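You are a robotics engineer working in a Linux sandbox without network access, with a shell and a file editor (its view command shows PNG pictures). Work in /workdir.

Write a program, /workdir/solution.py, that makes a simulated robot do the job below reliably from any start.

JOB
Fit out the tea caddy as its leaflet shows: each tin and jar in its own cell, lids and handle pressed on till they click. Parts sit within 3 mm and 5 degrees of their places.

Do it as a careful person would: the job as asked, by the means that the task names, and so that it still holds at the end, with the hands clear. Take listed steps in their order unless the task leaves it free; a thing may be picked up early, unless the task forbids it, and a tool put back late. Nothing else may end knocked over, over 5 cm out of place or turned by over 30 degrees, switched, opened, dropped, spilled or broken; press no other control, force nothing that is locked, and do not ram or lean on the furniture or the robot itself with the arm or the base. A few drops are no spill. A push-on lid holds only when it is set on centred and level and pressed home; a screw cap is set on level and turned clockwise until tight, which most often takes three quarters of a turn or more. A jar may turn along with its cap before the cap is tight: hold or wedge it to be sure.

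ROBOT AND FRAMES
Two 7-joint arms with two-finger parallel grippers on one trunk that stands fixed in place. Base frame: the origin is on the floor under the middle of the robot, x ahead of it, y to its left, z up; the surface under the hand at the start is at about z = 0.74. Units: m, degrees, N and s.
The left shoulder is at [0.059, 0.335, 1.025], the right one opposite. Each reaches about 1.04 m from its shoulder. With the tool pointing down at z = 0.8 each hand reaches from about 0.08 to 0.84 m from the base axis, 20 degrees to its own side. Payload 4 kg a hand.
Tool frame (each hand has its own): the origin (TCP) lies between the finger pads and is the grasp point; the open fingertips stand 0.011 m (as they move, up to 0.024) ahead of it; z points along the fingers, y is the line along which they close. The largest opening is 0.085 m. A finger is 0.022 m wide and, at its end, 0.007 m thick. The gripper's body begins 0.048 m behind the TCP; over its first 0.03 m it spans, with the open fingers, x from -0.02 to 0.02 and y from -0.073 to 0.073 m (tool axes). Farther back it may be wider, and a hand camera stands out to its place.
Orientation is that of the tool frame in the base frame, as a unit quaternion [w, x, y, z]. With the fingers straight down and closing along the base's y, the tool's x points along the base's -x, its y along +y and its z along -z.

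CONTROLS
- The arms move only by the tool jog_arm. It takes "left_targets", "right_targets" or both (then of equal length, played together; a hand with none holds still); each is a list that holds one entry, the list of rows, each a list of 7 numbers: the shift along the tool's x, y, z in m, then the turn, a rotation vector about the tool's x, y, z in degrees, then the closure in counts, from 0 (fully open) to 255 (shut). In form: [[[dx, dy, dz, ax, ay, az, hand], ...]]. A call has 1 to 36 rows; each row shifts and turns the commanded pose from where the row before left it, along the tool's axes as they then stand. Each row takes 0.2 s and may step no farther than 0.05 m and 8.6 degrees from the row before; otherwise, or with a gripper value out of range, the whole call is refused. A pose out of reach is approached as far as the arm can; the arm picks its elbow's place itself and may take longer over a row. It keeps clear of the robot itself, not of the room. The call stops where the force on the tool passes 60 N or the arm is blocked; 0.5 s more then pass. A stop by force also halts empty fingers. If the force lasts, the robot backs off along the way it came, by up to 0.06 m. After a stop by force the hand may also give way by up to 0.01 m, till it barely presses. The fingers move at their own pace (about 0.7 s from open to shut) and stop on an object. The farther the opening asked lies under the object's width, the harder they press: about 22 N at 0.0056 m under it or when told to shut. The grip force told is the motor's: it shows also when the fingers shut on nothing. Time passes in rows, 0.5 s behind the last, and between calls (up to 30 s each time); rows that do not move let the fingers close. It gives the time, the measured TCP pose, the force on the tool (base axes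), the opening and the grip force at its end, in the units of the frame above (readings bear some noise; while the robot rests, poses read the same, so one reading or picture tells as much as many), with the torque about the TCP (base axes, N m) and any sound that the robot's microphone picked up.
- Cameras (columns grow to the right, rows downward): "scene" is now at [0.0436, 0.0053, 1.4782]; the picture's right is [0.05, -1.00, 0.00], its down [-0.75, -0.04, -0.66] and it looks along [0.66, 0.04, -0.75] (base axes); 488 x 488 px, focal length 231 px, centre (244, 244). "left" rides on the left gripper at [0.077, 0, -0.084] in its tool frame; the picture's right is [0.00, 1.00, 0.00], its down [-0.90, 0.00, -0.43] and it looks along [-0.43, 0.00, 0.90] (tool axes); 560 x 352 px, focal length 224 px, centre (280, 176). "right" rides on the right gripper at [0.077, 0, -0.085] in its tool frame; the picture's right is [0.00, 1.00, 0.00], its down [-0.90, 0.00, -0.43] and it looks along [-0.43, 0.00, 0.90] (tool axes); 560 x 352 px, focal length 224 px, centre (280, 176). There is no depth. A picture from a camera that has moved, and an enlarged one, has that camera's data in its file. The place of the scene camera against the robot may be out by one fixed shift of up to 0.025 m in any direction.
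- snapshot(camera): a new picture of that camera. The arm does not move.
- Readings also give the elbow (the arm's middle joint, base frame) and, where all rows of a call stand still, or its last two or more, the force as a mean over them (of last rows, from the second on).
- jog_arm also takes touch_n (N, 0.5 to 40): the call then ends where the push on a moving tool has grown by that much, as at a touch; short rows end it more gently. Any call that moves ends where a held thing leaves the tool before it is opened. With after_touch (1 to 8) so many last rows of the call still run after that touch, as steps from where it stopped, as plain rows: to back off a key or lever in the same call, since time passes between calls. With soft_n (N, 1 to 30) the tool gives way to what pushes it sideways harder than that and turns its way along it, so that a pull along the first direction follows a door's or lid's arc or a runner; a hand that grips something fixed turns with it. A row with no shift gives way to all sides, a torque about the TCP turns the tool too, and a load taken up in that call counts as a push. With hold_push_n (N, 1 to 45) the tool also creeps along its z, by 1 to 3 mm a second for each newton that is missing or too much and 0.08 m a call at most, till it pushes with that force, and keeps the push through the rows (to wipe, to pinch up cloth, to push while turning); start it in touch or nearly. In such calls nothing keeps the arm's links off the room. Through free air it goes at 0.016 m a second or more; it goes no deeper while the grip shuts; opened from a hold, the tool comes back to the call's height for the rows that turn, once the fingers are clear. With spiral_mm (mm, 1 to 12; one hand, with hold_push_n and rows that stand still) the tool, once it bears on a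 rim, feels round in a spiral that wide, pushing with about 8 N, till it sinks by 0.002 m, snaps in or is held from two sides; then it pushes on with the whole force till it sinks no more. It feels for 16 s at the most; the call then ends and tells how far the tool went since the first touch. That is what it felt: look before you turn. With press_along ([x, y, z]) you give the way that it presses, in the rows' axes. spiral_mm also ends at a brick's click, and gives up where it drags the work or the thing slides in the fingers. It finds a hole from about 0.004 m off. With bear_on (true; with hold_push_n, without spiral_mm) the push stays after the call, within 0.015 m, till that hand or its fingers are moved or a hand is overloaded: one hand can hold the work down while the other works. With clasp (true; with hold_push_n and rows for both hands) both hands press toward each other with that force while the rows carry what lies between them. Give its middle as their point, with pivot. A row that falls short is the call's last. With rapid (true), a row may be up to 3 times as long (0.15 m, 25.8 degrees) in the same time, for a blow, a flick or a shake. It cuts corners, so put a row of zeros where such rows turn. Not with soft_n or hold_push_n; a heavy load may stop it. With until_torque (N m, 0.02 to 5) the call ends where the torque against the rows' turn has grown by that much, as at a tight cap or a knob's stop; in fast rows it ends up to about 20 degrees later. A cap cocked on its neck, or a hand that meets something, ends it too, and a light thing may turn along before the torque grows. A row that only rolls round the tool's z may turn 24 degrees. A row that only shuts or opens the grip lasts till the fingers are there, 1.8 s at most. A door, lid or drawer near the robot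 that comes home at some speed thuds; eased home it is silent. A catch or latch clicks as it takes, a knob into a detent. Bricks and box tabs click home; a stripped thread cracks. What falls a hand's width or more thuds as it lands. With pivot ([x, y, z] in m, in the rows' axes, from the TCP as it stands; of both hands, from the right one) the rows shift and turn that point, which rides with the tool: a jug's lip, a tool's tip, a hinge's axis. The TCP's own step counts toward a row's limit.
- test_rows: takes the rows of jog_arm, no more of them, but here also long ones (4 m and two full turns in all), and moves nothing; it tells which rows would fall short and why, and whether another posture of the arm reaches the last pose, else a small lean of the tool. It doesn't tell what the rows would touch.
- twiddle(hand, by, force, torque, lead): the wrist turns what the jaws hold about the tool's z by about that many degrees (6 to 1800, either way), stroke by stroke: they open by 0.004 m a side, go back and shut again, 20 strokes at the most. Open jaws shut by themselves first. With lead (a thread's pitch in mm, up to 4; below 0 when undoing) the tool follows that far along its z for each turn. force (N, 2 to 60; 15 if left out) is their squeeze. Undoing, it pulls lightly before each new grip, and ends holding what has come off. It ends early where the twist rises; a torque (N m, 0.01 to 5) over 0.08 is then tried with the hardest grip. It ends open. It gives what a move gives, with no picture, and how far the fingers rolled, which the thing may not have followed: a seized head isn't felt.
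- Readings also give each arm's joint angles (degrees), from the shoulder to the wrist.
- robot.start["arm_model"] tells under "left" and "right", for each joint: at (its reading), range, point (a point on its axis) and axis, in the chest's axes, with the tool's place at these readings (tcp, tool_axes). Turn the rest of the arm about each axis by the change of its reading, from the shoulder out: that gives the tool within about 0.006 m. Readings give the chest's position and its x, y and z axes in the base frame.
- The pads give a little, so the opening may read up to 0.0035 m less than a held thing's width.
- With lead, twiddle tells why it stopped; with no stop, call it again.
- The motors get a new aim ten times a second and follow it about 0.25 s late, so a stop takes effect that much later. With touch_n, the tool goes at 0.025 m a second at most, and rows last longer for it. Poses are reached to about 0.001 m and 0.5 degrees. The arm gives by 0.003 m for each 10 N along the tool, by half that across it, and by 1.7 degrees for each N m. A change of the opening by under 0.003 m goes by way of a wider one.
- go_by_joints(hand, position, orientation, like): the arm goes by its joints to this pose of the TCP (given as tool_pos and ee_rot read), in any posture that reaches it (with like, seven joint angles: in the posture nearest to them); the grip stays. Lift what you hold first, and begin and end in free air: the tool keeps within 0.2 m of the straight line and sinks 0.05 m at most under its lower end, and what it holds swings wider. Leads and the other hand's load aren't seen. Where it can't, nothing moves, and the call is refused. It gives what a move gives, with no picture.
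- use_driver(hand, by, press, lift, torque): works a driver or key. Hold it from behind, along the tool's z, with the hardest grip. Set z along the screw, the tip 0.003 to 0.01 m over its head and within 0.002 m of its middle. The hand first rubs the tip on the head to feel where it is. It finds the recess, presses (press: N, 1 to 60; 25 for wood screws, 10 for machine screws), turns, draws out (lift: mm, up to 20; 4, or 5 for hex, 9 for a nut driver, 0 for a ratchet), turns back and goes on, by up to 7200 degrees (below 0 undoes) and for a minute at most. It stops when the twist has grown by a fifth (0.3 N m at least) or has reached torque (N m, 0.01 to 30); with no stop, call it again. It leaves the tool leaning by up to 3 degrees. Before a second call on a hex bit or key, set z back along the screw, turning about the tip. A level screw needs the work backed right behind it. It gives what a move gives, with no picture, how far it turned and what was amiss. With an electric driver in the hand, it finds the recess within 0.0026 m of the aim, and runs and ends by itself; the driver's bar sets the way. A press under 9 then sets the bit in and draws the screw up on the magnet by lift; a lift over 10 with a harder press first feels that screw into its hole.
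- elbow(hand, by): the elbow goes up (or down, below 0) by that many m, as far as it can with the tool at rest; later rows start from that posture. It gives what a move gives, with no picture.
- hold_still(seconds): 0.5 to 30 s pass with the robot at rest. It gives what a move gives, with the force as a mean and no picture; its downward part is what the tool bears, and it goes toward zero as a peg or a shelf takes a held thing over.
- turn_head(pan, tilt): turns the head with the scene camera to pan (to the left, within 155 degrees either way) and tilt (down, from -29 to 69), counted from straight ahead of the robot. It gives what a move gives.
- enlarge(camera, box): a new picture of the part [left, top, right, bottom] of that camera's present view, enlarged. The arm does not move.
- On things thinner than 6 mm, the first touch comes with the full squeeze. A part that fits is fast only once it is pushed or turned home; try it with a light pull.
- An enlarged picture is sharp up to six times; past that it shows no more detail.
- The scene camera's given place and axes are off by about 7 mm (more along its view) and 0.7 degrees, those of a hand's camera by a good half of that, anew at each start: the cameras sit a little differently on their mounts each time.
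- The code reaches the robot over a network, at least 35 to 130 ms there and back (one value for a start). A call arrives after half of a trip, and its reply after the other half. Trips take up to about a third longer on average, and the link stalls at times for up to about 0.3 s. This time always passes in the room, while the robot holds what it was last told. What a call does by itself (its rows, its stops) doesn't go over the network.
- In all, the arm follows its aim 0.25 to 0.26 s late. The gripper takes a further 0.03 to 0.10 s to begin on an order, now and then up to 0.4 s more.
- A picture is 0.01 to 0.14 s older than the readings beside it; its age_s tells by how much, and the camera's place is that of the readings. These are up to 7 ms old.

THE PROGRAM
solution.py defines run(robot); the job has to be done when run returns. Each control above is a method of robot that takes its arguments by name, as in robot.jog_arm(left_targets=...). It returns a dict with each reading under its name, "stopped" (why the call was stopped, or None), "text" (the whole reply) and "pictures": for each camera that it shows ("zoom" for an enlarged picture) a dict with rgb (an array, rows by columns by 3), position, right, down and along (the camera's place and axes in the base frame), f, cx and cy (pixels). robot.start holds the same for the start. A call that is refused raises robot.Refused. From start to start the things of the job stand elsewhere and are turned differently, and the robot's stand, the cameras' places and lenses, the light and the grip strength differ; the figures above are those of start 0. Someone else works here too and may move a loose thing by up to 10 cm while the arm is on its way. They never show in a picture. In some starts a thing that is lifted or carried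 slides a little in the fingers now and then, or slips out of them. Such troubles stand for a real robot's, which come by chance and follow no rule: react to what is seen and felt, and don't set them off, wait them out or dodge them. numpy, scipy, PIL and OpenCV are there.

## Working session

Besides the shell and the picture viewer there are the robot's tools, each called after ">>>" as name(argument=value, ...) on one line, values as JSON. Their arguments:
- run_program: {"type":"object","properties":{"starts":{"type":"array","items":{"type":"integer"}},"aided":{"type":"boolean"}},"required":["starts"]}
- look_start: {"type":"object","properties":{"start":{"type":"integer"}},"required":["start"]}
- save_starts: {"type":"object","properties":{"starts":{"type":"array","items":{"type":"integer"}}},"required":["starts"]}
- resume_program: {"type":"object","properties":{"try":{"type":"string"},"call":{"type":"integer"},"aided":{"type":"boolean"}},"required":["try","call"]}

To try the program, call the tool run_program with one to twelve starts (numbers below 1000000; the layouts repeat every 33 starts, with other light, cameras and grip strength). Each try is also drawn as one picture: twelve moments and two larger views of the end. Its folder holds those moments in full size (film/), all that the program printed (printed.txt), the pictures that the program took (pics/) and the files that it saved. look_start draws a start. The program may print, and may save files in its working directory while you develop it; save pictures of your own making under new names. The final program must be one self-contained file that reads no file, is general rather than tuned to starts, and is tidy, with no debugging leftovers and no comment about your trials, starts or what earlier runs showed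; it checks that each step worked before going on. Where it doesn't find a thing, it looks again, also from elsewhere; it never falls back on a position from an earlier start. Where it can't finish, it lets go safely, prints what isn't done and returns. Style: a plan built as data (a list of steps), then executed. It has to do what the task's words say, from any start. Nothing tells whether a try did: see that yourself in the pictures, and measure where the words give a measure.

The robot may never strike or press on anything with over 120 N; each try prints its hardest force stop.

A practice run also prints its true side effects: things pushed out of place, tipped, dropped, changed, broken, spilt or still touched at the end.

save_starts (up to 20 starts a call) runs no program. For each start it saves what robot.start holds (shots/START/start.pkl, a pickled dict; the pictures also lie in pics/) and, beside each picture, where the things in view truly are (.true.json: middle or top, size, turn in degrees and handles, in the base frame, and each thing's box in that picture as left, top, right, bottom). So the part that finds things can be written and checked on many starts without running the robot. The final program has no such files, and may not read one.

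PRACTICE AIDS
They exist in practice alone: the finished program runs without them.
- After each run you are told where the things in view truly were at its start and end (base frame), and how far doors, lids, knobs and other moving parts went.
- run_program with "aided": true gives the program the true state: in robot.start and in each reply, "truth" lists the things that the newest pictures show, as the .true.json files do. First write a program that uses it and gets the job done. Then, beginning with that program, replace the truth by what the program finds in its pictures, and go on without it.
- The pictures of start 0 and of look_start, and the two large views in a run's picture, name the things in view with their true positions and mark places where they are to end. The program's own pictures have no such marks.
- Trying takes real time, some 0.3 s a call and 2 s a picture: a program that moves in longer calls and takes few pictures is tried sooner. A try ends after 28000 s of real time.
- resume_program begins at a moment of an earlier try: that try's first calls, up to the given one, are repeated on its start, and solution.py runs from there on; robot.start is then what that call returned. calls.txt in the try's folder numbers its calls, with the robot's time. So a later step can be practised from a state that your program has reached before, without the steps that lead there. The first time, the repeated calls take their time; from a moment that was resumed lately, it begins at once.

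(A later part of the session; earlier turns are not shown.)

```bash
cd /workdir && cat src/50_world.py
```

```text
# ---------------------------------------------------------------- the world

CADDY_VIEWS = [(-110, -10, 0.31, 0.05), (-40, 15, 0.36, -0.1), (35, 0, 0.24, 0.08), (115, -10, 0.33, -0.06)]
SEARCH_SPOTS = [(0.5, 0.3), (0.8, 0.33), (0.72, 0.05), (0.52, 0.05)]
SEARCH_VIEWS = [[(-60, 10, 0.33), (-20, 35, 0.33), (20, 30, 0.33), (60, 10, 0.33)],
                [(70, 0, 0.28), (40, 25, 0.28), (-40, 25, 0.28), (-70, 0, 0.28)]]
HEAD_TURNS = [(10, 44), (-4, 54), (3, 49)]
CLOSE_VIEWS = [(-75, -10, 0.27), (0, 15, 0.27), (75, -10, 0.27), (-40, 20, 0.33), (40, 20, 0.33), (0, 40, 0.36)]
TABLE_LOW, TABLE_HIGH = np.array([0.25, -0.62]), np.array([1.0, 0.62])


def best_fitting(name, kind, frames, pictures, count):
    """Of the first frames, the one where that kind fits the pictures best, or None where none fits."""
    guesses = [Thing(name, kind, frame) for frame in itertools.islice(frames, count)]
    for guess in guesses:
        nudge(guess, pictures, slides(0.009, 0.003, (-2, 0, 2)), 0.003)
        fit([guess], pictures, STANDING)
    supports = [support(guess, pictures) for guess in guesses]
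    return guesses[np.argmax(supports)] if max(supports, default=0) > 0.45 else None


def ratings_of(thing, pictures, others):
    """For each name that a thing of its kind may have, how well its shape and colour in the pictures suit it."""
    shape, seen = support(thing, pictures, others), side_colours(thing, pictures, others)
    if thing.flat:
        return {thing.name: shape - 3 * max(0, colour_miss(seen, FLAT_COLOURS[thing.kind]) - 0.07)}
    return {name: shape + 0.06 - 1.3 * colour_miss(seen, colour)
            for name, (kind, colour) in COLOURS.items() if kind.bands == thing.kind.bands}


def resembles(thing, pictures, others):
    """Whether close pictures show the thing's shape and colour at its place."""
    colour, allowed = (FLAT_COLOURS[thing.kind], 0.08) if thing.flat else (COLOURS[thing.name][1], 0.14)
    return support(thing, pictures, others) > 0.6 and colour_miss(side_colours(thing, pictures, others), colour) < allowed


def tray_colours(frame, pictures, others=Solids()):
    points = apply(frame, grid((-0.1, -0.12, TRAY_FLOOR), (0.1, 0.12, TRAY_FLOOR), 0.01))
    return np.vstack([picture.colours(picture.project(points))[picture.shows(points, others)] for picture in pictures])


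def pale(colours):
    return colours[:, 2] > 0.66 * colours[:, 0]


class World:
    """Where everything is, as far as the robot has seen it."""

    def __init__(self, rig):
        self.rig, self.surveyed, self.head_turns = rig, False, itertools.cycle(HEAD_TURNS)
        self.caddy, self.rack, self.leaflet, self.trays, self.fence = None, None, None, [], Solids()
        self.loose, self.seated, self.lost = [], [], []
        self.finds = []     # a place where something keeps being found and lost again is trusted less each time

    def solids(self, *but):
        things = [self.caddy, self.rack, self.leaflet, *self.trays, *self.loose, *self.seated, *(arm.held for arm in self.rig.arms)]
        return join([self.fence] + [thing.solids for thing in things if thing and thing not in but])

    def ground(self):
        table = Solids.box((0.15, -1, TABLE - 0.1), (1.3, 1, TABLE)).only([0])
        return join([table, CADDY_BOTTOM.moved(self.caddy.frame)] + [TRAY_BOTTOM.moved(tray.frame) for tray in self.trays])

    def floor(self, point):
        ground = self.ground()
        under = ground.distances([(*point[:2], TABLE + 0.001)])[:, 0] < 0
        return ground.bounds()[1][under, 2].max(initial=TABLE)

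    def in_rack(self, thing):
        return thing in self.loose and any(kind is thing.kind and np.allclose(self.rack.frame @ place, thing.frame, atol=1e-4)
                                           for _, kind, place in RACK_PLACES)

    def shift(self, thing, frame):
        """Moves a thing together with those that go with it."""
        group = [thing]
        if thing is self.caddy:
            group += self.seated
        elif (thing is self.rack or self.in_rack(thing)) and lean(frame) < 0.5:
            tray = min(self.trays, key=lambda tray: norm(tray.middle - self.rack.middle))
            group = [self.rack, tray, *filter(self.in_rack, self.loose)]
        change = frame @ inv(thing.frame)
        for part in group:
            part.frame = change @ part.frame

    def lose(self, thing):
        self.loose.remove(thing)
        self.lost.append(thing)

    def regain(self, thing, frame):
        thing.frame = frame
        self.lost.remove(thing)
        self.loose.append(thing)
        self.finds.append(thing.middle)

    # ---- going about

    def travel(self, arm, goal):
        """Takes the hand and its load up, across over everything, and down to the goal."""
        arm.leave()
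        room, hand = self.solids(arm.held) + arm.other.solids, arm.hand()
        gap = min(hand.moved(end).gap(room, 0.025) for end in (arm.aim, goal))
        wide = gap - 0.2 * abs(gap) - 0.0003
        lowest = TABLE + TIN.height + 0.02 - min(hand.moved(pose(rotation=end[:3, :3])).wire[:, 2].min() for end in (arm.aim, goal))
        if norm((goal - arm.aim)[:2, 3]) < 0.06:
            lowest = TABLE
        for margin, rise, pull in itertools.product((wide, min(wide, 0.0005)), (0, 0.03, 0.06, 0.1, 0.15, 0.2), (0, 0.08, 0.16)):
            level = max(lowest, min(arm.aim[2, 3], goal[2, 3]) + rise, max(arm.aim[2, 3], goal[2, 3]) - 0.15 * (rise == 0))
            up, over = (arm.drawn_in(shifted(end, UP * max(0, level - end[2, 3])), pull) if pull or level > end[2, 3] else end
                        for end in (arm.aim, goal))
            way = arm.way_to(up, 0.03) + arm.way_to(over, 0.03, up) + list(spread(over, goal, 0.03))
            if all(hand.moved(frame).gap(room, margin) >= margin for frame in way):
                for stop in (up, over, goal):
                    arm.cross(stop)
                return
        raise Trouble(f"no free way for the {arm.side} hand")

    def park(self, *arms):
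        for arm in arms or self.rig.arms:
            if norm(arm.aim[:3, 3] - arm.rest[:3, 3]) > 0.02:
                self.travel(arm, arm.rest)

    def overview(self):
        """The table in six enlarged pictures by the head's camera."""
        self.park()
        return [self.rig.look(None, [*grid((x - 0.17, y - 0.2, TABLE), (x + 0.17, y + 0.2, TABLE), 0.1), (x + 0.17, y, z)], 0.02)
                for x, z in ((0.44, 0.85), (0.78, 1.02)) for y in (-0.36, 0.04, 0.44)]

    def view(self, arm, target, twist, pitch, distance, points, margin):
        """A picture of the target by that hand, as a list that is empty where the view is not to be had."""
        frame = arm.viewpoint(target, twist, pitch, distance)
        if not arm.reaches(frame) or arm.hand().moved(frame).gap(self.solids(arm.held), 0.03) < 0.03:
            return []
        self.travel(arm, frame)
        return [self.rig.look(arm, points, margin)]

    def view_caddy(self, arm, choice):
        """A picture of the caddy across one of its corners, the easiest for that hand first."""
        target = self.caddy.middle + UP * 0.04
        straight, now = bearing(target - arm.shoulder), heading_and_swing(arm.aim)[0]
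        twists = wrap(bearing(self.caddy.frame[:, 0]) + np.arange(45, 360, 90) - straight)
        twists = sorted(twists[np.abs(twists) < 125], key=lambda twist: abs(twist - wrap(now - straight)))
        return self.view(arm, target, twists[choice], -5, 0.32, [*self.caddy.solids.wire, target + UP * 0.1], 0.02)

    def view_across(self, arm):
        """A picture that shows the thing in that hand from its side, by the head or by the other hand."""
        thing, other = arm.held, arm.other
        screens = self.solids(thing) + arm.solids

        def worth(eye):
            facing = abs(unit(eye - thing.middle) @ arm.pose[:3, 1])
            return facing * np.mean(~screens.hide(eye, thing.solids.wire))

        if worth(self.rig.head.mount[:3, 3]) > 0.27:
            other = None
        elif norm(other.eye(other.aim) - thing.middle) > 0.42 or worth(other.eye(other.aim)) < 0.27:
            frames = [other.viewpoint(thing.middle, twist, pitch, 0.33) for twist in range(-120, 121, 30) for pitch in (-30, -15)]
            frames = [frame for frame in frames if other.reaches(frame) and other.hand().moved(frame).gap(screens, 0.05) >= 0.05]
            if not frames:
                return []
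            self.travel(other, max(frames, key=lambda frame: worth(other.eye(frame)) - 0.1 * other.strain(frame)))
        if norm(thing.middle - self.caddy.middle) > 0.2:
            return [self.rig.look(other, thing.solids.wire, 0.02)]
        return [self.aligned(self.rig.look(other, (thing.solids + self.caddy.solids).wire, 0.02))]

    def aligned(self, picture):
        """The picture, with its camera's place made to agree with where the caddy is known to be."""
        known = self.caddy.frame
        if self.measure(self.caddy, [picture]):
            picture.given = known @ inv(self.caddy.frame) @ picture.given
            self.shift(self.caddy, known)
        return picture

    # ---- the first survey

    def survey(self):
        """Corrects the cameras on the caddy, and finds everything."""
        if self.caddy:
            self.rig.turn_head(*next(self.head_turns))
        self.loose, scene = [], self.overview()
        self.find_caddy(scene)
        self.find_fixtures(scene)
        seen = {arm: self.calibrate_hand(arm) for arm in (self.rig.right, self.rig.left)}
        if calibrate(self.rig.head, self.caddy, scene, KNOWN) < 0.7:
            raise Trouble("the head's camera does not show the caddy where the hand's does")
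        self.find_fixtures(scene)
        self.find_front(scene + seen[self.rig.left] + seen[self.rig.right])
        for pictures in (scene, *seen.values()):
            self.balance_white(pictures)
        self.lost = [Thing(name, kind, None) for name, (kind, _) in COLOURS.items() for _ in range(4 if kind is LID else 1)]
        self.surveyed = True
        self.search(scene)

    def find_caddy(self, scene):
        """Looks for the caddy with the head's camera, then with each hand's, and corrects the head's camera on it."""
        middle = np.array([0.52, 0.07, TABLE])
        for arm in (None, *self.rig.arms):
            pictures = self.view(arm, middle, 0, 10, 0.42, [middle], 1) if arm else scene
            self.park()
            for frame in itertools.islice(matches(CADDY, pictures, (0.3, -0.3), (0.8, 0.45), TABLE, range(0, 180, 4), 0.008), 3):
                self.caddy, self.rig.head.correction = Thing("caddy", CADDY, frame), pose()
                if calibrate(self.rig.head, self.caddy, scene, STANDING) > 0.7:
                    return
        raise Trouble("the caddy is not in sight")

    def calibrate_hand(self, arm):
        pictures, middle = [], self.caddy.middle
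        for twist, pitch, distance, aside in CADDY_VIEWS:
            target = middle + turn(z=bearing(middle - arm.shoulder) + twist) @ (0, aside, 0)
            pictures += self.view(arm, target, twist, pitch, distance, self.caddy.solids.wire, 0.04)
        self.park(arm)
        if len(pictures) < 3 or calibrate(arm.camera, self.caddy, pictures, STANDING) < 0.6:
            raise Trouble(f"the {arm.side} hand's pictures do not agree on the caddy")
        return pictures

    def find_fixtures(self, scene):
        """The leaflet, the trays, and the rack in which the handle and the dividers stand."""
        frames = matches(LEAFLET, scene, (0.75, -0.3), (1.05, 0.5), TABLE, (-2, 0, 2), 0.005)
        self.leaflet = leaflet = best_fitting("leaflet", LEAFLET, frames, scene, 6)
        frames = matches(TRAY, scene, (0.35, -0.5), (0.85, 0.7), TABLE, range(-6, 7, 3), 0.008)
        frames = [frame for frame in itertools.islice(frames, 80) if pale(tray_colours(frame, scene)).mean() > 0.5]
        self.trays = [best_fitting("tray", TRAY, (frame for frame in frames if side * (frame[1, 3] - leaflet.middle[1]) > 0), scene, 10)
                      for side in (-1, 1) if leaflet]
        if not leaflet or not all(self.trays):
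            raise Trouble("the leaflet or a tray is not in sight")
        frames = [next(matches(HANDLE, scene, tray.middle - 0.16, tray.middle + 0.16, TABLE + TRAY_FLOOR, (87, 90, 93), 0.004),
                       tray.frame) for tray in self.trays]
        handle = best_fitting("handle", HANDLE, frames, scene, 2)
        if not handle:
            raise Trouble("the handle is not in sight")
        self.rack = Thing("rack", RACK, handle.frame)
        self.loose = [Thing(name, kind, handle.frame @ place) for name, kind, place in RACK_PLACES]
        self.fence_in()

    def fence_in(self):
        """Marks off the wall behind the leaflet, the screen that hangs on it, and the wall on the left."""
        back, middle = self.leaflet.frame[:2, 3]
        left = max(tray.middle[1] for tray in self.trays) + TRAY_HALF[1] + 0.1
        self.fence = (Solids.box((back + 0.065, -1, TABLE), (back + 0.2, 1, 1.6))
                      + Solids.box((back + 0.01, -1, TABLE + 0.298), (back + 0.2, middle - 0.28, 1.6))
                      + Solids.box((0, left, TABLE), (back + 0.2, left + 0.1, 1.6))).only([0, 1, 2])

    def find_front(self, pictures):
        """Turns the caddy's frame so that the side with the brass plate is its front."""
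        plate = grid((-0.04, -0.0653, 0.014), (0.04, -0.0653, 0.03), 0.004)
        beside = plate * (0.5, 1, 1) + np.sign(plate + 1e-4) * (0.065, 0, 0)
        frames, shines = [self.caddy.frame @ upright((0, 0, 0), yaw) for yaw in (0, 180)], []
        for frame in frames:
            shine, weight = 0.03 * 0.33, 0.03
            for picture in pictures:
                facing = unit(picture.eye - apply(frame, plate.mean(0))) @ -frame[:3, 1]
                patches = [points[picture.shows(points, own=self.caddy.solids)] for points in (apply(frame, plate), apply(frame, beside))]
                if facing > 0.12 and min(map(len, patches)) > len(plate) / 2:
                    on, off = (np.median(picture.colours(picture.project(points))[:, 1]) + 5 for points in patches)
                    shine, weight = shine + facing ** 2 * np.log(on / off), weight + facing ** 2
            shines.append(shine / weight)
        if abs(shines[0] - shines[1]) < 0.12:
            raise Trouble("the caddy's front could not be told from its back")
        self.caddy.frame = frames[np.argmax(shines)]

    def balance_white(self, pictures):
        seen = np.vstack([tray_colours(tray.frame, pictures, self.solids()) for tray in self.trays])
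        pictures[0].camera.white = np.median(seen[pale(seen)], 0) if pale(seen).sum() > 30 else self.rig.head.white

    # ---- finding

    def search(self, scene=None):
        """Finds what is lost: with the head's camera, then with the hands' from other sides."""
        if not scene:
            scene = self.overview()
            self.review(scene)
        for _ in range(2):
            self.detect(scene, 0.64)
        for arm in self.rig.arms:
            if self.lost and not arm.held:
                arm.grip(FULL_OPENING)
        for reach in (0.15, 0.5):
            self.detect_fallen(scene, reach)
        for views, arm in itertools.product(SEARCH_VIEWS, (self.rig.right, self.rig.left)):
            if self.lost:
                self.park()
                spots = [np.array([x, y * arm.sign, TABLE + 0.03]) for x, y in SEARCH_SPOTS]
                pictures = [picture for spot, view in zip(spots, views) for picture in self.view(arm, spot, *view, [spot], 1)]
                self.detect(pictures, 0.56)
                self.detect_fallen(pictures, 0.35)

    def review(self, scene):
        """Follows the caddy and the rack to where they are now, and checks on all loose things."""
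        if not self.measure(self.caddy, scene) and not self.follow(self.caddy, CADDY, scene):
            raise Trouble("the caddy is not in sight")
        self.check(self.loose, scene)
        if any(thing.kind is HANDLE for thing in self.lost):
            self.follow(self.rack, HANDLE, scene)

    def follow(self, thing, kind, scene):
        """Moves the thing to where, some way off, the pictures show that kind. Tells whether they do."""
        place, yaws = thing.frame[:3, 3], bearing(thing.frame[:, 0]) + np.arange(-60, 61, 3)
        found = best_fitting("", kind, matches(kind, scene, place - 0.13, place + 0.13, place[2], yaws, 0.005), scene, 4)
        if found:
            self.shift(thing, found.frame)
        return bool(found)

    def detect(self, pictures, sure):
        """Looks in the pictures for the things that are lost, the tall ones first as they hide others."""
        for kinds in ((HANDLE,), DIVIDERS, (TIN, LIDDED_TIN, JAR), (LID,)):
            guesses = [guess for kind in kinds if any(thing.kind is kind for thing in self.lost)
                       for guess in itertools.islice(self.guesses(kind, pictures), 36)]
            ratings = {guess: self.rate(guess, pictures) for guess in guesses}
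            while True:
                pairs = [(ratings[guess][thing.name], guess, thing) for guess in guesses for thing in self.lost
                         if thing.kind is guess.kind and self.suits(thing.name, ratings[guess])]
                rating, best, thing = max(pairs, key=lambda pair: pair[0], default=(0, None, None))
                if rating < sure:
                    break
                self.regain(thing, best.frame)
                ratings.update({guess: self.rate(guess, pictures) for guess in guesses if norm(guess.middle - best.middle) < 0.16})

    def suits(self, name, ratings):
        """Whether that name is rated clearly over those of the other lost things, and not under any."""
        lost = [thing.name for thing in self.lost]
        return name in ratings and all(ratings[name] > rating + (0.04 if other in lost else -0.03)
                                       for other, rating in ratings.items() if other != name)

    def guesses(self, kind, pictures):
        """Free places in sight where a thing of that kind may stand."""
        others = self.solids()
        if not kind.bands:
            yield from (Thing(name, kind, self.rack.frame @ place) for name, its_kind, place in RACK_PLACES if its_kind is kind)
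            return
        for frame in itertools.islice(matches(kind, pictures, TABLE_LOW, TABLE_HIGH, TABLE + 0.002, [0], 0.004), 200):
            guess = Thing("", kind, upright((*frame[:2, 3], self.floor(frame[:3, 3]))))
            if guess.solids.gap(others, 0.001) > -0.01 and sights_of(guess, pictures, others):
                nudge(guess, pictures, slides(0.01, 0.002), 0.002, others)
                yield guess

    def rate(self, guess, pictures):
        """Fits a thing on its level to the pictures. Tells for each name how well shape and colour suit it."""
        others = self.solids()
        overlaps = not guess.flat and guess.solids.gap(others, 0.001) < -0.006
        if overlaps or any(norm(thing.middle - guess.middle) < 0.02 for thing in self.loose + self.seated):
            return {}
        fitted = replace(guess) if guess.flat else guess
        fit([fitted], pictures, STANDING, FINE[:3], others)
        distrust = 0.04 * sum(norm(place - guess.middle) < 0.01 for place in self.finds)
        return {name: rating - distrust for name, rating in ratings_of(fitted, pictures, others).items()}

    def detect_fallen(self, pictures, reach):
        """Looks for each lost thing, lying or standing on anything, around where it was last."""
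        for thing in [thing for thing in self.lost if thing.frame is not None]:
            guesses = self.fallen_guesses(thing, pictures, reach)
            apart = [guess for k, guess in enumerate(guesses) if all(norm(guess.middle - other.middle) > 0.05 for other in guesses[:k])]
            if found := next(filter(None, map(self.examine, apart[:3])), None):
                self.regain(thing, found.frame)

    def fallen_guesses(self, thing, pictures, reach):
        """Where and how the thing may lie, within reach of where it was; the likeliest first."""
        kind, others, ratings = thing.kind, self.solids(), {}
        low, high = np.maximum(thing.middle[:2] - reach, TABLE_LOW), np.minimum(thing.middle[:2] + reach, TABLE_HIGH)
        step = np.degrees(0.007 / norm(np.ptp(kind.solids.wire, axis=0) / 2))
        for rotation in FALLEN[kind] + (LEANING.get(kind, []) if thing.flat else [turn()]):
            yaws = [0] if abs(rotation[2, 2]) > 0.9 and not thing.flat else np.arange(0, 360, step)
            frames = matches(kind, pictures, low, high, TABLE + 0.01, yaws, 0.005, kind.resting(rotation))
            for frame in itertools.islice(frames, int(100 * reach) + 3):
                guess = self.bedded(replace(thing, frame=frame), pictures[0].eye)
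                nudge(guess, pictures, slides(0.012, 0.003, (-step, -step / 2, 0, step / 2, step)), 0.003, others)
                fit([guess], pictures, STANDING, FINE[:3], others)
                ratings[guess] = ratings_of(guess, pictures, others)[thing.name]
        return sorted((guess for guess in ratings if ratings[guess] > 0.35), key=ratings.get, reverse=True)

    def bedded(self, thing, eye):
        """The thing, moved along the line of sight to the lowest place where it lies free."""
        room, toward = self.solids() + self.ground(), (eye - thing.middle) / (eye - thing.middle)[2]
        for rise in np.arange(-0.01, 0.1, 0.0025):
            raised = replace(thing, frame=shifted(thing.frame, toward * rise))
            if raised.solids.gap(room, 0.001) > -0.0015:
                return raised
        return thing

    def examine(self, guess):
        """Looks closely, from several sides, where a thing may have fallen. Gives it as it lies there, or None."""
        arm = min(self.rig.arms, key=lambda arm: norm(guess.middle - arm.shoulder))
        self.park(arm.other)
        views = (picture for view in CLOSE_VIEWS for picture in self.view(arm, guess.middle, *view, guess.solids.wire, 0.05))
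        pictures = list(itertools.islice(views, 3))
        return self.lying(guess, pictures) if len(pictures) > 1 else None

    def lying(self, guess, pictures):
        """The thing as it best fits the pictures near the guess, at rest on something, or None."""
        others, room, worth = self.solids(), self.solids() + self.ground(), {}
        starts = [guess] + [start for picture in pictures for start in self.fallen_guesses(guess, [picture], 0.05)[:2]]
        for start in starts + [start.turned_over() for start in starts]:
            level, tilted = replace(start), replace(start)
            nudge(level, pictures, slides(0.021, 0.003, range(-8, 9, 2)), 0.003, others)
            fit([level], pictures, STANDING, others=others)
            fit_freely(tilted, pictures, others)
            for found, bonus in ((level, 4), (tilted, 0)):
                cores = room.distances(found.solids.frames[:, :3, 3])
                if -0.003 < found.solids.gap(room, 0.005) < 0.004 and cores.min() > 0.001 and resembles(found, pictures, others):
                    worth[found] = evidence(found, pictures, others) + bonus
        return max(worth, key=worth.get) if max(worth.values(), default=0) > 60 else None

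    # ---- measuring

    def measure(self, thing, pictures, doubt=STANDING, moves=None, axes=np.eye(3)):
        """Corrects the thing's place by the pictures. Tells whether it is near there, or None where they leave that open."""
        others, stayed, moved = self.solids(thing), replace(thing), replace(thing)
        if sum(len(points) for _, points, _ in sights_of(thing, pictures, others)) < 40:
            return None
        if thing.kind is HANDLE:
            rock(moved, pictures, 0.01 if thing in self.loose else HANDLE_BAR, others)
        nudge(moved, pictures, moves or slides(0.012, 0.002, range(-4, 5, 2) if thing.flat else [0]), 0.002, others)
        fit([moved], pictures, doubt, others=others, axes=axes)
        fit([stayed], pictures, np.multiply(doubt, 0.2), others=others, axes=axes)
        supports = [support(guess, pictures, others) for guess in (stayed, moved)]
        if max(supports) < 0.45:
            return False if max(supports) < 0.33 else None
        self.shift(thing, (moved if supports[1] > supports[0] + 0.04 else stayed).frame)
        return True

    def measure_hold(self, arm, pictures):
        """Corrects how the held thing sits between the pads, along which it may have slid."""
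        found = self.measure_in_plane(arm.held, pictures, arm.pose[:3, :3])
        arm.hold = replace(arm.hold, frame=inv(arm.pose) @ arm.held.frame)
        return found

    def measure_in_plane(self, thing, pictures, axes):
        """Measures a thing that is free only in the x-z plane of the axes."""
        moves = grid((-0.024, 0, -0.028), (0.024, 0, 0.028), 0.002) @ axes.T, [turn(*axes[:, 1] * a) for a in range(-24, 25, 2)]
        return self.measure(thing, pictures, (0.005, 0.002, 0.005, 5 if thing.kind is HANDLE else 1, 5, 1), moves, axes)

    def measure_across(self, thing, pictures):
        """Measures a divider only across its length, as its ends are easily mistaken for those of its slot."""
        axes = thing.frame[:3, :3]
        moves = grid((0, -0.012, 0), (0, 0.012, 0), 0.002) @ axes.T, [turn(z=yaw) for yaw in (-2, 0, 2)]
        return self.measure(thing, pictures, KNOWN[:1] + STANDING[1:], moves, axes)

    def check_caddy(self, pictures):
        if self.measure(self.caddy, pictures) is False:
            raise Trouble("the caddy is not where it was")

    def check(self, things, pictures):
        """Measures loose things. Gives those that now count as lost, and lids that are seen to lie the other way up."""
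        changed = []
        for thing in sorted(things, key=lambda thing: norm(thing.middle - pictures[0].eye)):
            slotted = thing.kind in DIVIDERS and self.in_rack(thing)
            if (self.measure_across if slotted else self.measure)(thing, pictures) is False:
                self.lose(thing)
                changed.append(thing)
            elif thing.kind is LID:
                as_known, other_way = (evidence(lid, pictures, self.solids(thing)) for lid in (thing, thing.turned_over()))
                if other_way > as_known + 14:
                    thing.frame = thing.turned_over().frame
                    changed.append(thing)
        return changed
```

```bash
cd /workdir && cat src/60_grasps.py src/65_hands.py
```

```text
# ---------------------------------------------------------------- choosing grasps

PAD_POINT = 0.006       # how far behind the fingertips a thing is meant to be pinched
# The long divider stands so near the handle that the hand has to come a little askew.
SKEWS = [(0, 0, 0)] + [(a * roll, 0, b * yaw) for roll, yaw in ((3, 2), (3, 4)) for a in (1, -1) for b in (1, -1)]
MEETING_PLACES = [(0.5, 0, 1.0), (0.6, 0, 1.0), (0.42, 0, 0.98)]


@dataclass
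class Hold:
    """A way of having a part between the pads."""
    cost: float
    frame: np.ndarray   # the part's frame in the tool frame
    pinch: np.ndarray   # the point midway between the pads' contacts, in the part's frame
    width: float        # the opening that the gripper reads on it
    opening: float      # the opening with which the fingers come to it
    depth: float        # how far the fingertips reach past the pinch
    room: float = 0.002     # the least gap between the hand and what it is not to touch


@dataclass
class Handling:
    """How a kind of part is gripped and set in."""
    holds: list
    turns: range        # turns about its axis that leave it the same
    entry: float        # how high over its seat it meets the opening
    force: float        # the push that seats it
    clicks: bool = False


@dataclass
class Grasp:
    cost: float
    arm: Arm
    hold: Hold
    tool: np.ndarray    # the tool's pose
    exit: tuple = ()    # the shifts by which a picked thing is drawn out
    taker: object = None    # the grasp of the hand that takes the thing over


def holds(width, opening, height, pitches, rolls=(0,), places=(0,), depth=PAD_POINT):
    """Holds at a height and at places along the part, with the fingers leaning. Height and depth may go by the pitch."""
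    found = []
    for x, pitch, roll in itertools.product(places, pitches, rolls):
        z, past = (value(pitch) if callable(value) else value for value in (height, depth))
        tool = pose((x, 0, z), tool_axes(0, pitch, roll)) @ pose(UP * (past - finger_tip(width)))
        cost = 20 * abs(x) + min(abs(pitch) / 25, 3) ** 2 + 0.3 * (pitch < 0) + min(abs(roll) / 15, 3) ** 2
        found.append(Hold(cost, inv(tool), np.array([x, 0, z]), width, opening, past))
    return found


def tips_at(height):
    """The height of the pinch, for each pitch, at which the fingers' foremost corner is at that height."""
    def pinch(pitch):
        cosine, sine = np.cos(np.radians(pitch)), np.sin(np.radians(pitch))
        return height + PAD_POINT * cosine + np.copysign(0.011 * sine, cosine)
    return pinch


def tips_under(drop):
    """The depth, for each pitch, at which the fingers' lowest corner is that far under the middle of a lying part."""
    return lambda pitch: (drop - 0.011 * abs(np.sin(np.radians(pitch)))) / np.cos(np.radians(pitch))


ROUND, HALF_TURN, SIDEWAYS = range(0, 360, 15), range(0, 360, 180), (90, -90)
LEANS = (0, 15, -15, 30, -30)
PITCHES = (0, 12, -12, 24, -24, 36, -36, 48)
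STEEP = PITCHES + (-48, 60, -60, 72, -72)
LYING_BARREL = holds(0.0483, 0.066, 0.022, (90, -90, 110, -110), depth=0.008)

# Each kind's first holds are for a part that stands; the further ones are for one that has fallen.
HANDLING = {
    SHORT_DIVIDER: Handling(holds(0.0045, 0.022, tips_at(0.021), PITCHES)
                            + holds(0.0396, 0.054, 0.02, LEANS, SIDEWAYS, (-0.044, -0.032, 0.032, 0.044), tips_under(0.0014)),
                            HALF_TURN, 0.032, 7),
    LONG_DIVIDER: Handling(holds(0.0045, 0.018, tips_at(0.021), PITCHES + (52, 56, 62), places=(0, -0.0295, 0.0295))
                           + holds(0.0396, 0.054, 0.02, LEANS, SIDEWAYS, (-0.08, -0.04, -0.02, 0.02, 0.04, 0.08), tips_under(0.0014)),
                           HALF_TURN, 0.04, 7),
    TIN: Handling(holds(0.0483, 0.063, tips_at(0.051), STEEP) + LYING_BARREL, ROUND, 0.04, 5),
    LIDDED_TIN: Handling(holds(0.0503, 0.065, tips_at(0.075), STEEP) + LYING_BARREL, ROUND, 0.04, 5),
    JAR: Handling(holds(0.0425, 0.057, tips_at(0.0575), STEEP) + LYING_BARREL, ROUND, 0.04, 5),
    LID: Handling(holds(0.0503, 0.065, tips_at(0.003), STEEP) + holds(0.0503, 0.065, tips_at(0.0122), (135, -135, 120, -120)),
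                  ROUND, 0.011, 14, True),
    HANDLE: Handling(holds(0.0196, 0.04, HANDLE_BAR, (0, 12, -12, 24, -24), (0, 10, -10, 20, -20), depth=0.01)
                     + holds(0.0196, 0.04, HANDLE_BAR, LEANS, SIDEWAYS, (-0.032, 0.032), tips_under(0.007)),
                     HALF_TURN, HANDLE_PIN, 25, True),
}


def cheapest(grasps):
    return min(filter(None, grasps), key=lambda grasp: grasp.cost, default=None)


def backed(tool, length):
    return tool @ pose(-UP * length)


def nearest_turn(thing, frame, like):
    """The turn about its axis that leaves the thing the same and brings the frame nearest to `like`."""
    yaw = bearing((inv(frame) @ like)[:, 0])
    return 180 * round(yaw / 180) if thing.flat else yaw


def squared(thing, hold, frame):
    """The hold on a thing that was in that frame, as the flat pads force it to be when they close."""
    frame = frame @ upright((0, 0, 0), nearest_turn(thing, frame, hold.frame))
    if thing.kind in DIVIDERS:
        axis = frame[:3, np.abs(frame[1, :3]).argmax()]
        change = swing(axis, axis * (0, 1, 0))
    else:
        axis = frame[:3, 0 if thing.kind is HANDLE else 2]
        change = swing(axis, axis * (1, 0, 1))
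    frame = pose(apply(frame, hold.pinch) * (1, 0, 1), turn(*change) @ frame[:3, :3]) @ pose(-hold.pinch)
    return replace(hold, frame=frame, room=0.0005)


class Planner:
    """Each of picking, placing, relaying and passing gives the best grasp of its sort for an arm and a hold, or None."""

    def __init__(self, world):
        self.world, self.arms = world, world.rig.arms

    def judge(self, options, thing):
        """The cheapest of the options, each a grasp with the (solids, poses) that have to be free for it."""
        room, ground, best = self.world.solids(thing), self.world.ground(), None
        for grasp, needs in sorted(options, key=lambda option: option[0].cost):
            if best and grasp.cost > best.cost:
                break
            gap = 0.012
            for solids in (solids.moved(frame) for solids, frames in needs for frame in frames):
                gap = solids.gap(room, gap)
                if min(gap, solids.gap(ground, 0.003)) < grasp.hold.room:
                    break
            else:
                best = cheapest([best, replace(grasp, cost=grasp.cost + (0.012 - gap) ** 2 * 4e4)])
        return best

    def choose(self, thing, *uses, arms=None):
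        """The cheapest arm and hold for all the uses, each (method, frame). Gives the first use's grasp."""
        best = None
        for hold, arm in itertools.product(sorted(HANDLING[thing.kind].holds, key=lambda hold: hold.cost), arms or self.arms):
            if best and hold.cost + 1 > best.cost:
                break
            grasps = list(itertools.takewhile(bool, (use(arm, thing, frame, hold) for use, frame in uses)))
            if len(grasps) == len(uses):
                best = cheapest([best, replace(grasps[0], cost=hold.cost + sum(grasp.cost for grasp in grasps))])
        return best

    def picking(self, arm, thing, frame, hold, slack=0):
        """Picking the thing up from the frame."""
        options, tight = [], thing.kind is LONG_DIVIDER
        for yaw, skew in itertools.product(HANDLING[thing.kind].turns, SKEWS if tight else SKEWS[:1]):
            tool = frame @ upright(hold.pinch * (np.cos(np.radians(yaw)), 0, 1)) @ pose(rotation=turn(*skew) @ turn(z=yaw))
            tool = tool @ pose(-hold.pinch) @ inv(hold.frame)
            cost = arm.strain(tool) + (norm(skew) / 3) ** 2 + (0 if thing.flat else (tool[2, 1] / 0.1) ** 2)
            aside = [(UP * 0.024, UP * 0.024 + side * tool[:3, 1], UP * 0.05 + 1.5 * side * tool[:3, 1]) for side in (-0.04, 0.04)]
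            for exit in [(UP * 0.03, UP * 0.06)] + aside * tight:
                way_in, way_out = [backed(tool, length) for length in (0, 0.02, 0.04)], [shifted(tool, shift) for shift in exit]
                if tool[2, 2] < -0.2 and all(arm.reaches(stop, slack) for stop in (tool, way_in[-1], way_out[-1])):
                    needs = [(gripper(hold.opening), way_in), (gripper(hold.width), way_out)]
                    options.append((Grasp(cost + len(exit) / 2, arm, hold, tool, exit), needs))
        return self.judge(options, thing)

    def placing(self, arm, thing, frame, hold, slack=0, turns=None):
        """Setting the thing down at the frame."""
        handling, options = HANDLING[thing.kind], []
        for yaw in turns or handling.turns:
            tool = frame @ upright((0, 0, 0), yaw) @ inv(hold.frame)
            way = [shifted(tool, UP * height) for height in (0, 0.015, 0.03, handling.entry + 0.02)]
            if tool[2, 2] < -0.2 and arm.reaches(way[0], slack) and arm.reaches(way[-1], slack):
                options.append((Grasp(arm.strain(tool), arm, hold, tool), [(gripper(hold.width + 0.007), way)]))
        return self.judge(options, thing)

    def free_spots(self, thing, near, stance=pose(), gap=0.02):
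        """Free and level places for the thing in that stance, on the table or on the rack, the nearest first."""
        world, standing = self.world, stance[2, 2] > 0.9
        room, yaws = world.solids(thing), [0] if standing and not thing.flat else range(0, 180, 30)
        frames = [upright(point + UP * world.floor(point), yaw) @ stance
                  for point in grid((0.33, -0.42, 0), (0.74, 0.56, 0), 0.04) for yaw in yaws]
        if standing and thing.kind is HANDLE:
            frames = [world.rack.frame]
        if standing and thing.kind is LONG_DIVIDER:
            frames += [world.rack.frame @ upright((0, y, RACK_TOP), yaw) for y in (0.115, 0.135) for yaw in (0, -9, 9)]
        for frame in sorted(frames, key=lambda frame: norm((frame[:3, 3] - near)[:2])):
            on_rack = standing and (thing.kind is HANDLE or frame[2, 3] > TABLE + RACK_TOP)
            if thing.kind.solids.moved(shifted(frame, UP * 0.042 * on_rack)).gap(room, gap) >= gap:
                yield frame

    def clearing(self, arm):
        """Setting the held thing down anywhere, upright or else as it may lie."""
        thing = arm.held
        for rotation, gap in itertools.product([turn()] + FALLEN[thing.kind], (0.075, 0.02)):
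            for spot in itertools.islice(self.free_spots(thing, thing.middle, thing.kind.resting(rotation), gap), 60):
                if grasp := self.placing(arm, thing, spot, arm.hold):
                    return grasp
        raise Trouble(f"there is no spot for the {thing.name}")

    def relaying(self, arm, thing, goal, hold):
        """Standing the thing on a spot from which it can be taken again for the goal."""
        if hold.frame[2, 2] > -0.2 or thing.kind is HANDLE:
            return None
        place, near, found = self.choose(thing, (self.placing, goal)), (2 * thing.middle + goal[:3, 3]) / 3, []
        for spot in itertools.islice(self.free_spots(thing, near), 150) if place else ():
            detour = 10 * norm((spot[:3, 3] - near)[:2])
            if found and (len(found) > 12 or detour + 2 > cheapest(found).cost):
                break
            down = self.placing(arm, thing, spot, hold)
            up = down and self.picking(place.arm, thing, spot, place.hold)
            if up:
                found.append(replace(down, cost=down.cost + up.cost + detour))
        return cheapest(found)

    def passing(self, arm, thing, goal, hold):
        """Holding the thing out to the other hand, which takes it in a hold that suits the goal."""
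        handling, best = HANDLING[thing.kind], None
        for taken in sorted(handling.holds, key=lambda hold: hold.cost):
            if best and taken.cost + 2 > best.cost:
                break
            for yaw in handling.turns[::1 if thing.flat else 2] if self.placing(arm.other, thing, goal, taken) else ():
                taker = hold.frame @ upright((0, 0, 0), yaw) @ inv(taken.frame)
                ways = [backed(taker, length) for length in (0, 0.03, 0.06, 0.1)] + [pose(UP * 0.03) @ taker]
                gap = min(gripper(taken.opening).moved(frame).gap(gripper(hold.opening), 0.012) for frame in ways)
                if gap > 0.004:
                    best = cheapest([best, self.meeting(arm, thing, hold, Grasp(taken.cost + (0.012 - gap) * 400, arm.other, taken, taker))])
        return best

    def meeting(self, arm, thing, hold, taker):
        """Where the hands meet, given the taker's pose in the giver's frame: each leans in from its own side."""
        between, apart = unit(UP + taker.tool[:3, 2]), unit(UP - taker.tool[:3, 2])
        axes = np.array([np.cross(between, apart) * arm.sign, apart * arm.sign, between])
        options, load = [], gripper(hold.width) + thing.kind.solids.moved(hold.frame)
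        for place, yaw, lean_out in itertools.product(MEETING_PLACES, (0, -20, 20, -40, 40), (0, 20, -20)):
            give = pose(place, turn(z=yaw) @ turn(y=-lean_out) @ FINGERS_DOWN @ (axes * [[np.linalg.det(axes)], [1], [1]]))
            take = give @ taker.tool
            if all(one.reaches(backed(tool, length)) for one, tool in ((arm, give), (arm.other, take)) for length in (0, 0.1)):
                cost = taker.cost + arm.strain(give) + arm.other.strain(take) + (yaw / 40) ** 2
                grasp = Grasp(cost, arm, hold, give, taker=replace(taker, tool=take))
                options.append((grasp, [(load, [give]), (gripper(taker.hold.opening), [take])]))
        return self.judge(options, thing)


# ---------------------------------------------------------------- handling

class Handler:
    """Picks things up, stands them down and passes them from hand to hand."""

    def __init__(self, world):
        self.world, self.rig, self.planner = world, world.rig, Planner(world)

    def fetch(self, part, goal):
        """Gets such a part into a hand, in a hold that suits the goal. Gives that arm."""
        planner = self.planner
        for _ in range(6):
            arm = next((arm for arm in self.rig.arms if arm.held), None)
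            if not arm:
                self.pick(*self.choose(part, goal))
            elif arm.held.name != part:
                self.put_aside(arm)
            elif planner.placing(arm, arm.held, goal, arm.hold, SLACK / 2):
                return arm
            elif grasp := planner.relaying(arm, arm.held, goal, arm.hold):
                self.put_down(grasp)
            elif grasp := planner.passing(arm, arm.held, goal, arm.hold):
                self.hand_over(grasp)
            else:
                self.put_aside(arm)
        raise Trouble(f"no hold on the {part} was reached that suits its place")

    def choose(self, part, goal):
        """Which of the parts of that name to pick up, and how; or else a neighbour that may be in the way."""
        planner = self.planner
        things = sorted((thing for thing in self.world.loose if thing.name == part), key=lambda thing: norm(thing.middle - goal[:3, 3]))
        for use, thing in itertools.product((planner.placing, planner.relaying, planner.passing), things):
            if grasp := planner.choose(thing, (planner.picking, thing.frame), (use, goal)):
                return thing, grasp
        for thing in things:
            neighbours = [other for other in self.world.loose if not other.flat and other.name != part and other.solids.gap(thing.solids, 0.07) < 0.07]
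            for other in sorted(neighbours, key=lambda other: norm(other.middle - thing.middle)):
                if grasp := planner.choose(other, (planner.picking, other.frame)):
                    return other, grasp
        raise Trouble(f"no grip on the {part} is free" if things else f"no {part} is in sight")

    def pick(self, thing, grasp):
        """Grips the thing, after two looks on the way. It is drawn out with the hand's next travel."""
        world, arm, hold = self.world, grasp.arm, grasp.hold
        world.park(arm.other)
        arm.grip(hold.opening)
        world.travel(arm, arm.drawn_in(backed(grasp.tool, 0.11)))
        near = [other for other in world.loose if norm(other.middle - thing.middle) < 0.17 and (other is thing or not world.in_rack(other))]
        self.check(near, self.rig.look(arm, [thing.middle], 0.2))
        grasp = self.planner.picking(arm, thing, thing.frame, hold) or self.planner.picking(arm, thing, thing.frame, hold, SLACK)
        if not grasp:
            raise Trouble(f"the grip on the {thing.name} is not free")
        relative = inv(thing.frame) @ grasp.tool
        world.travel(arm, backed(grasp.tool, 0.04))
        self.check([thing], self.rig.look(arm, thing.solids.wire))
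        world.lose(thing)
        self.close_on(arm, thing, hold, thing.frame @ relative)
        world.lost.remove(thing)
        arm.way_out = [shifted(arm.aim, shift) for shift in grasp.exit]

    def check(self, things, picture):
        if changed := self.world.check(things, [picture]):
            raise Trouble(f"the {changed[0].name} is not as it was")

    def close_on(self, arm, thing, hold, tool):
        """Feels its way in to the thing and grips it. Beside a thin one, the fingertips first touch the ground."""
        arm.way_out = [backed(tool, 0.04)]
        arm.move(backed(tool, 0.03))
        if hold.depth < 0.003:
            arm.feel(backed(tool, -0.007), 3, 0.003)
            tool = backed(arm.aim, finger_tip(hold.width) - finger_tip(hold.opening))
        elif arm.feel(tool, 4):
            raise Trouble(f"the fingers met something on their way to the {thing.name}")
        arm.move(tool)
        arm.grip(0)
        if abs(arm.read("grip_width") - hold.width) > 0.003:
            arm.grip(hold.opening)
            raise Trouble(f"the fingers did not close on the {thing.name}")
        arm.held, arm.hold = thing, squared(thing, hold, inv(arm.pose) @ thing.frame)

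    def hand_over(self, grasp):
        world, thing, giver, taker, hold = self.world, grasp.arm.held, grasp.arm, grasp.taker.arm, grasp.taker.hold
        relative = inv(grasp.tool @ giver.hold.frame) @ grasp.taker.tool
        world.park(taker)
        world.travel(giver, grasp.tool)
        taker.grip(hold.opening)
        for length, lookers in ((0.1, (giver, taker)), (0.04, (taker,))):
            world.travel(taker, backed(thing.frame @ relative, length))
            if world.measure_hold(giver, [self.rig.look(arm, thing.solids.wire) for arm in lookers]) is False:
                raise Trouble(f"the {thing.name} is not seen in the hand")
        self.close_on(taker, thing, hold, thing.frame @ relative)
        giver.held, giver.way_out, taker.way_out = None, [backed(giver.aim, 0.1)], []
        giver.grip(giver.hold.opening)
        world.park(giver)

    def check_hold(self, arm, closely=False):
        """Sees how the held thing sits. One that is flat or has slid is also looked at from the side."""
        thing, before, closely = arm.held, arm.held.solids.wire, closely or arm.held.flat
        pictures = [self.rig.look(arm, before, 0.025)] + (self.world.view_across(arm) if closely else [])
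        found = self.world.measure_hold(arm, pictures)
        if not closely and (not found or norm(thing.solids.wire - before, axis=1).max() > 0.005):
            self.check_hold(arm, True)
        elif found is False:
            raise Trouble(f"the {thing.name} is not seen in the hand")

    def tool_for(self, arm, goal, like=None):
        """The tool's pose for setting the held thing down at the goal; turned as in `like`, if that is given."""
        leeway = (SLACK / 2, None) if like is None else (SLACK, [nearest_turn(arm.held, goal, like @ arm.hold.frame)])
        grasp = self.planner.placing(arm, arm.held, goal, arm.hold, *leeway)
        if not grasp:
            raise Trouble(f"the {arm.held.name} can't be set down in this hold")
        return grasp.tool

    def put_down(self, grasp):
        arm, spot = grasp.arm, grasp.tool @ grasp.hold.frame
        self.world.travel(arm, shifted(grasp.tool, UP * 0.025))
        self.check_hold(arm)
        tool = self.tool_for(arm, spot, grasp.tool)
        self.world.travel(arm, shifted(tool, UP * 0.008))
        arm.way_out = [shifted(tool, UP * 0.025)]
        if not arm.lower(tool[2, 3] - 0.012, 2):
            raise Trouble(f"the {arm.held.name} found no footing")
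        self.world.loose.append(arm.held)
        arm.held.frame = shifted(spot, (arm.held.frame - spot)[:3, 3] * (1, 1, 0))
        self.release(arm)

    def put_aside(self, arm):
        self.put_down(self.planner.clearing(arm))

    def let_down(self, arm):
        """Lowers the held thing onto whatever is under it."""
        arm.lower(TABLE, 3)
        self.release(arm)

    @staticmethod
    def release(arm):
        arm.held, arm.way_out = None, [shifted(arm.aim, UP * 0.04)]
        arm.grip(arm.hold.width + 0.007)
        arm.leave()
```

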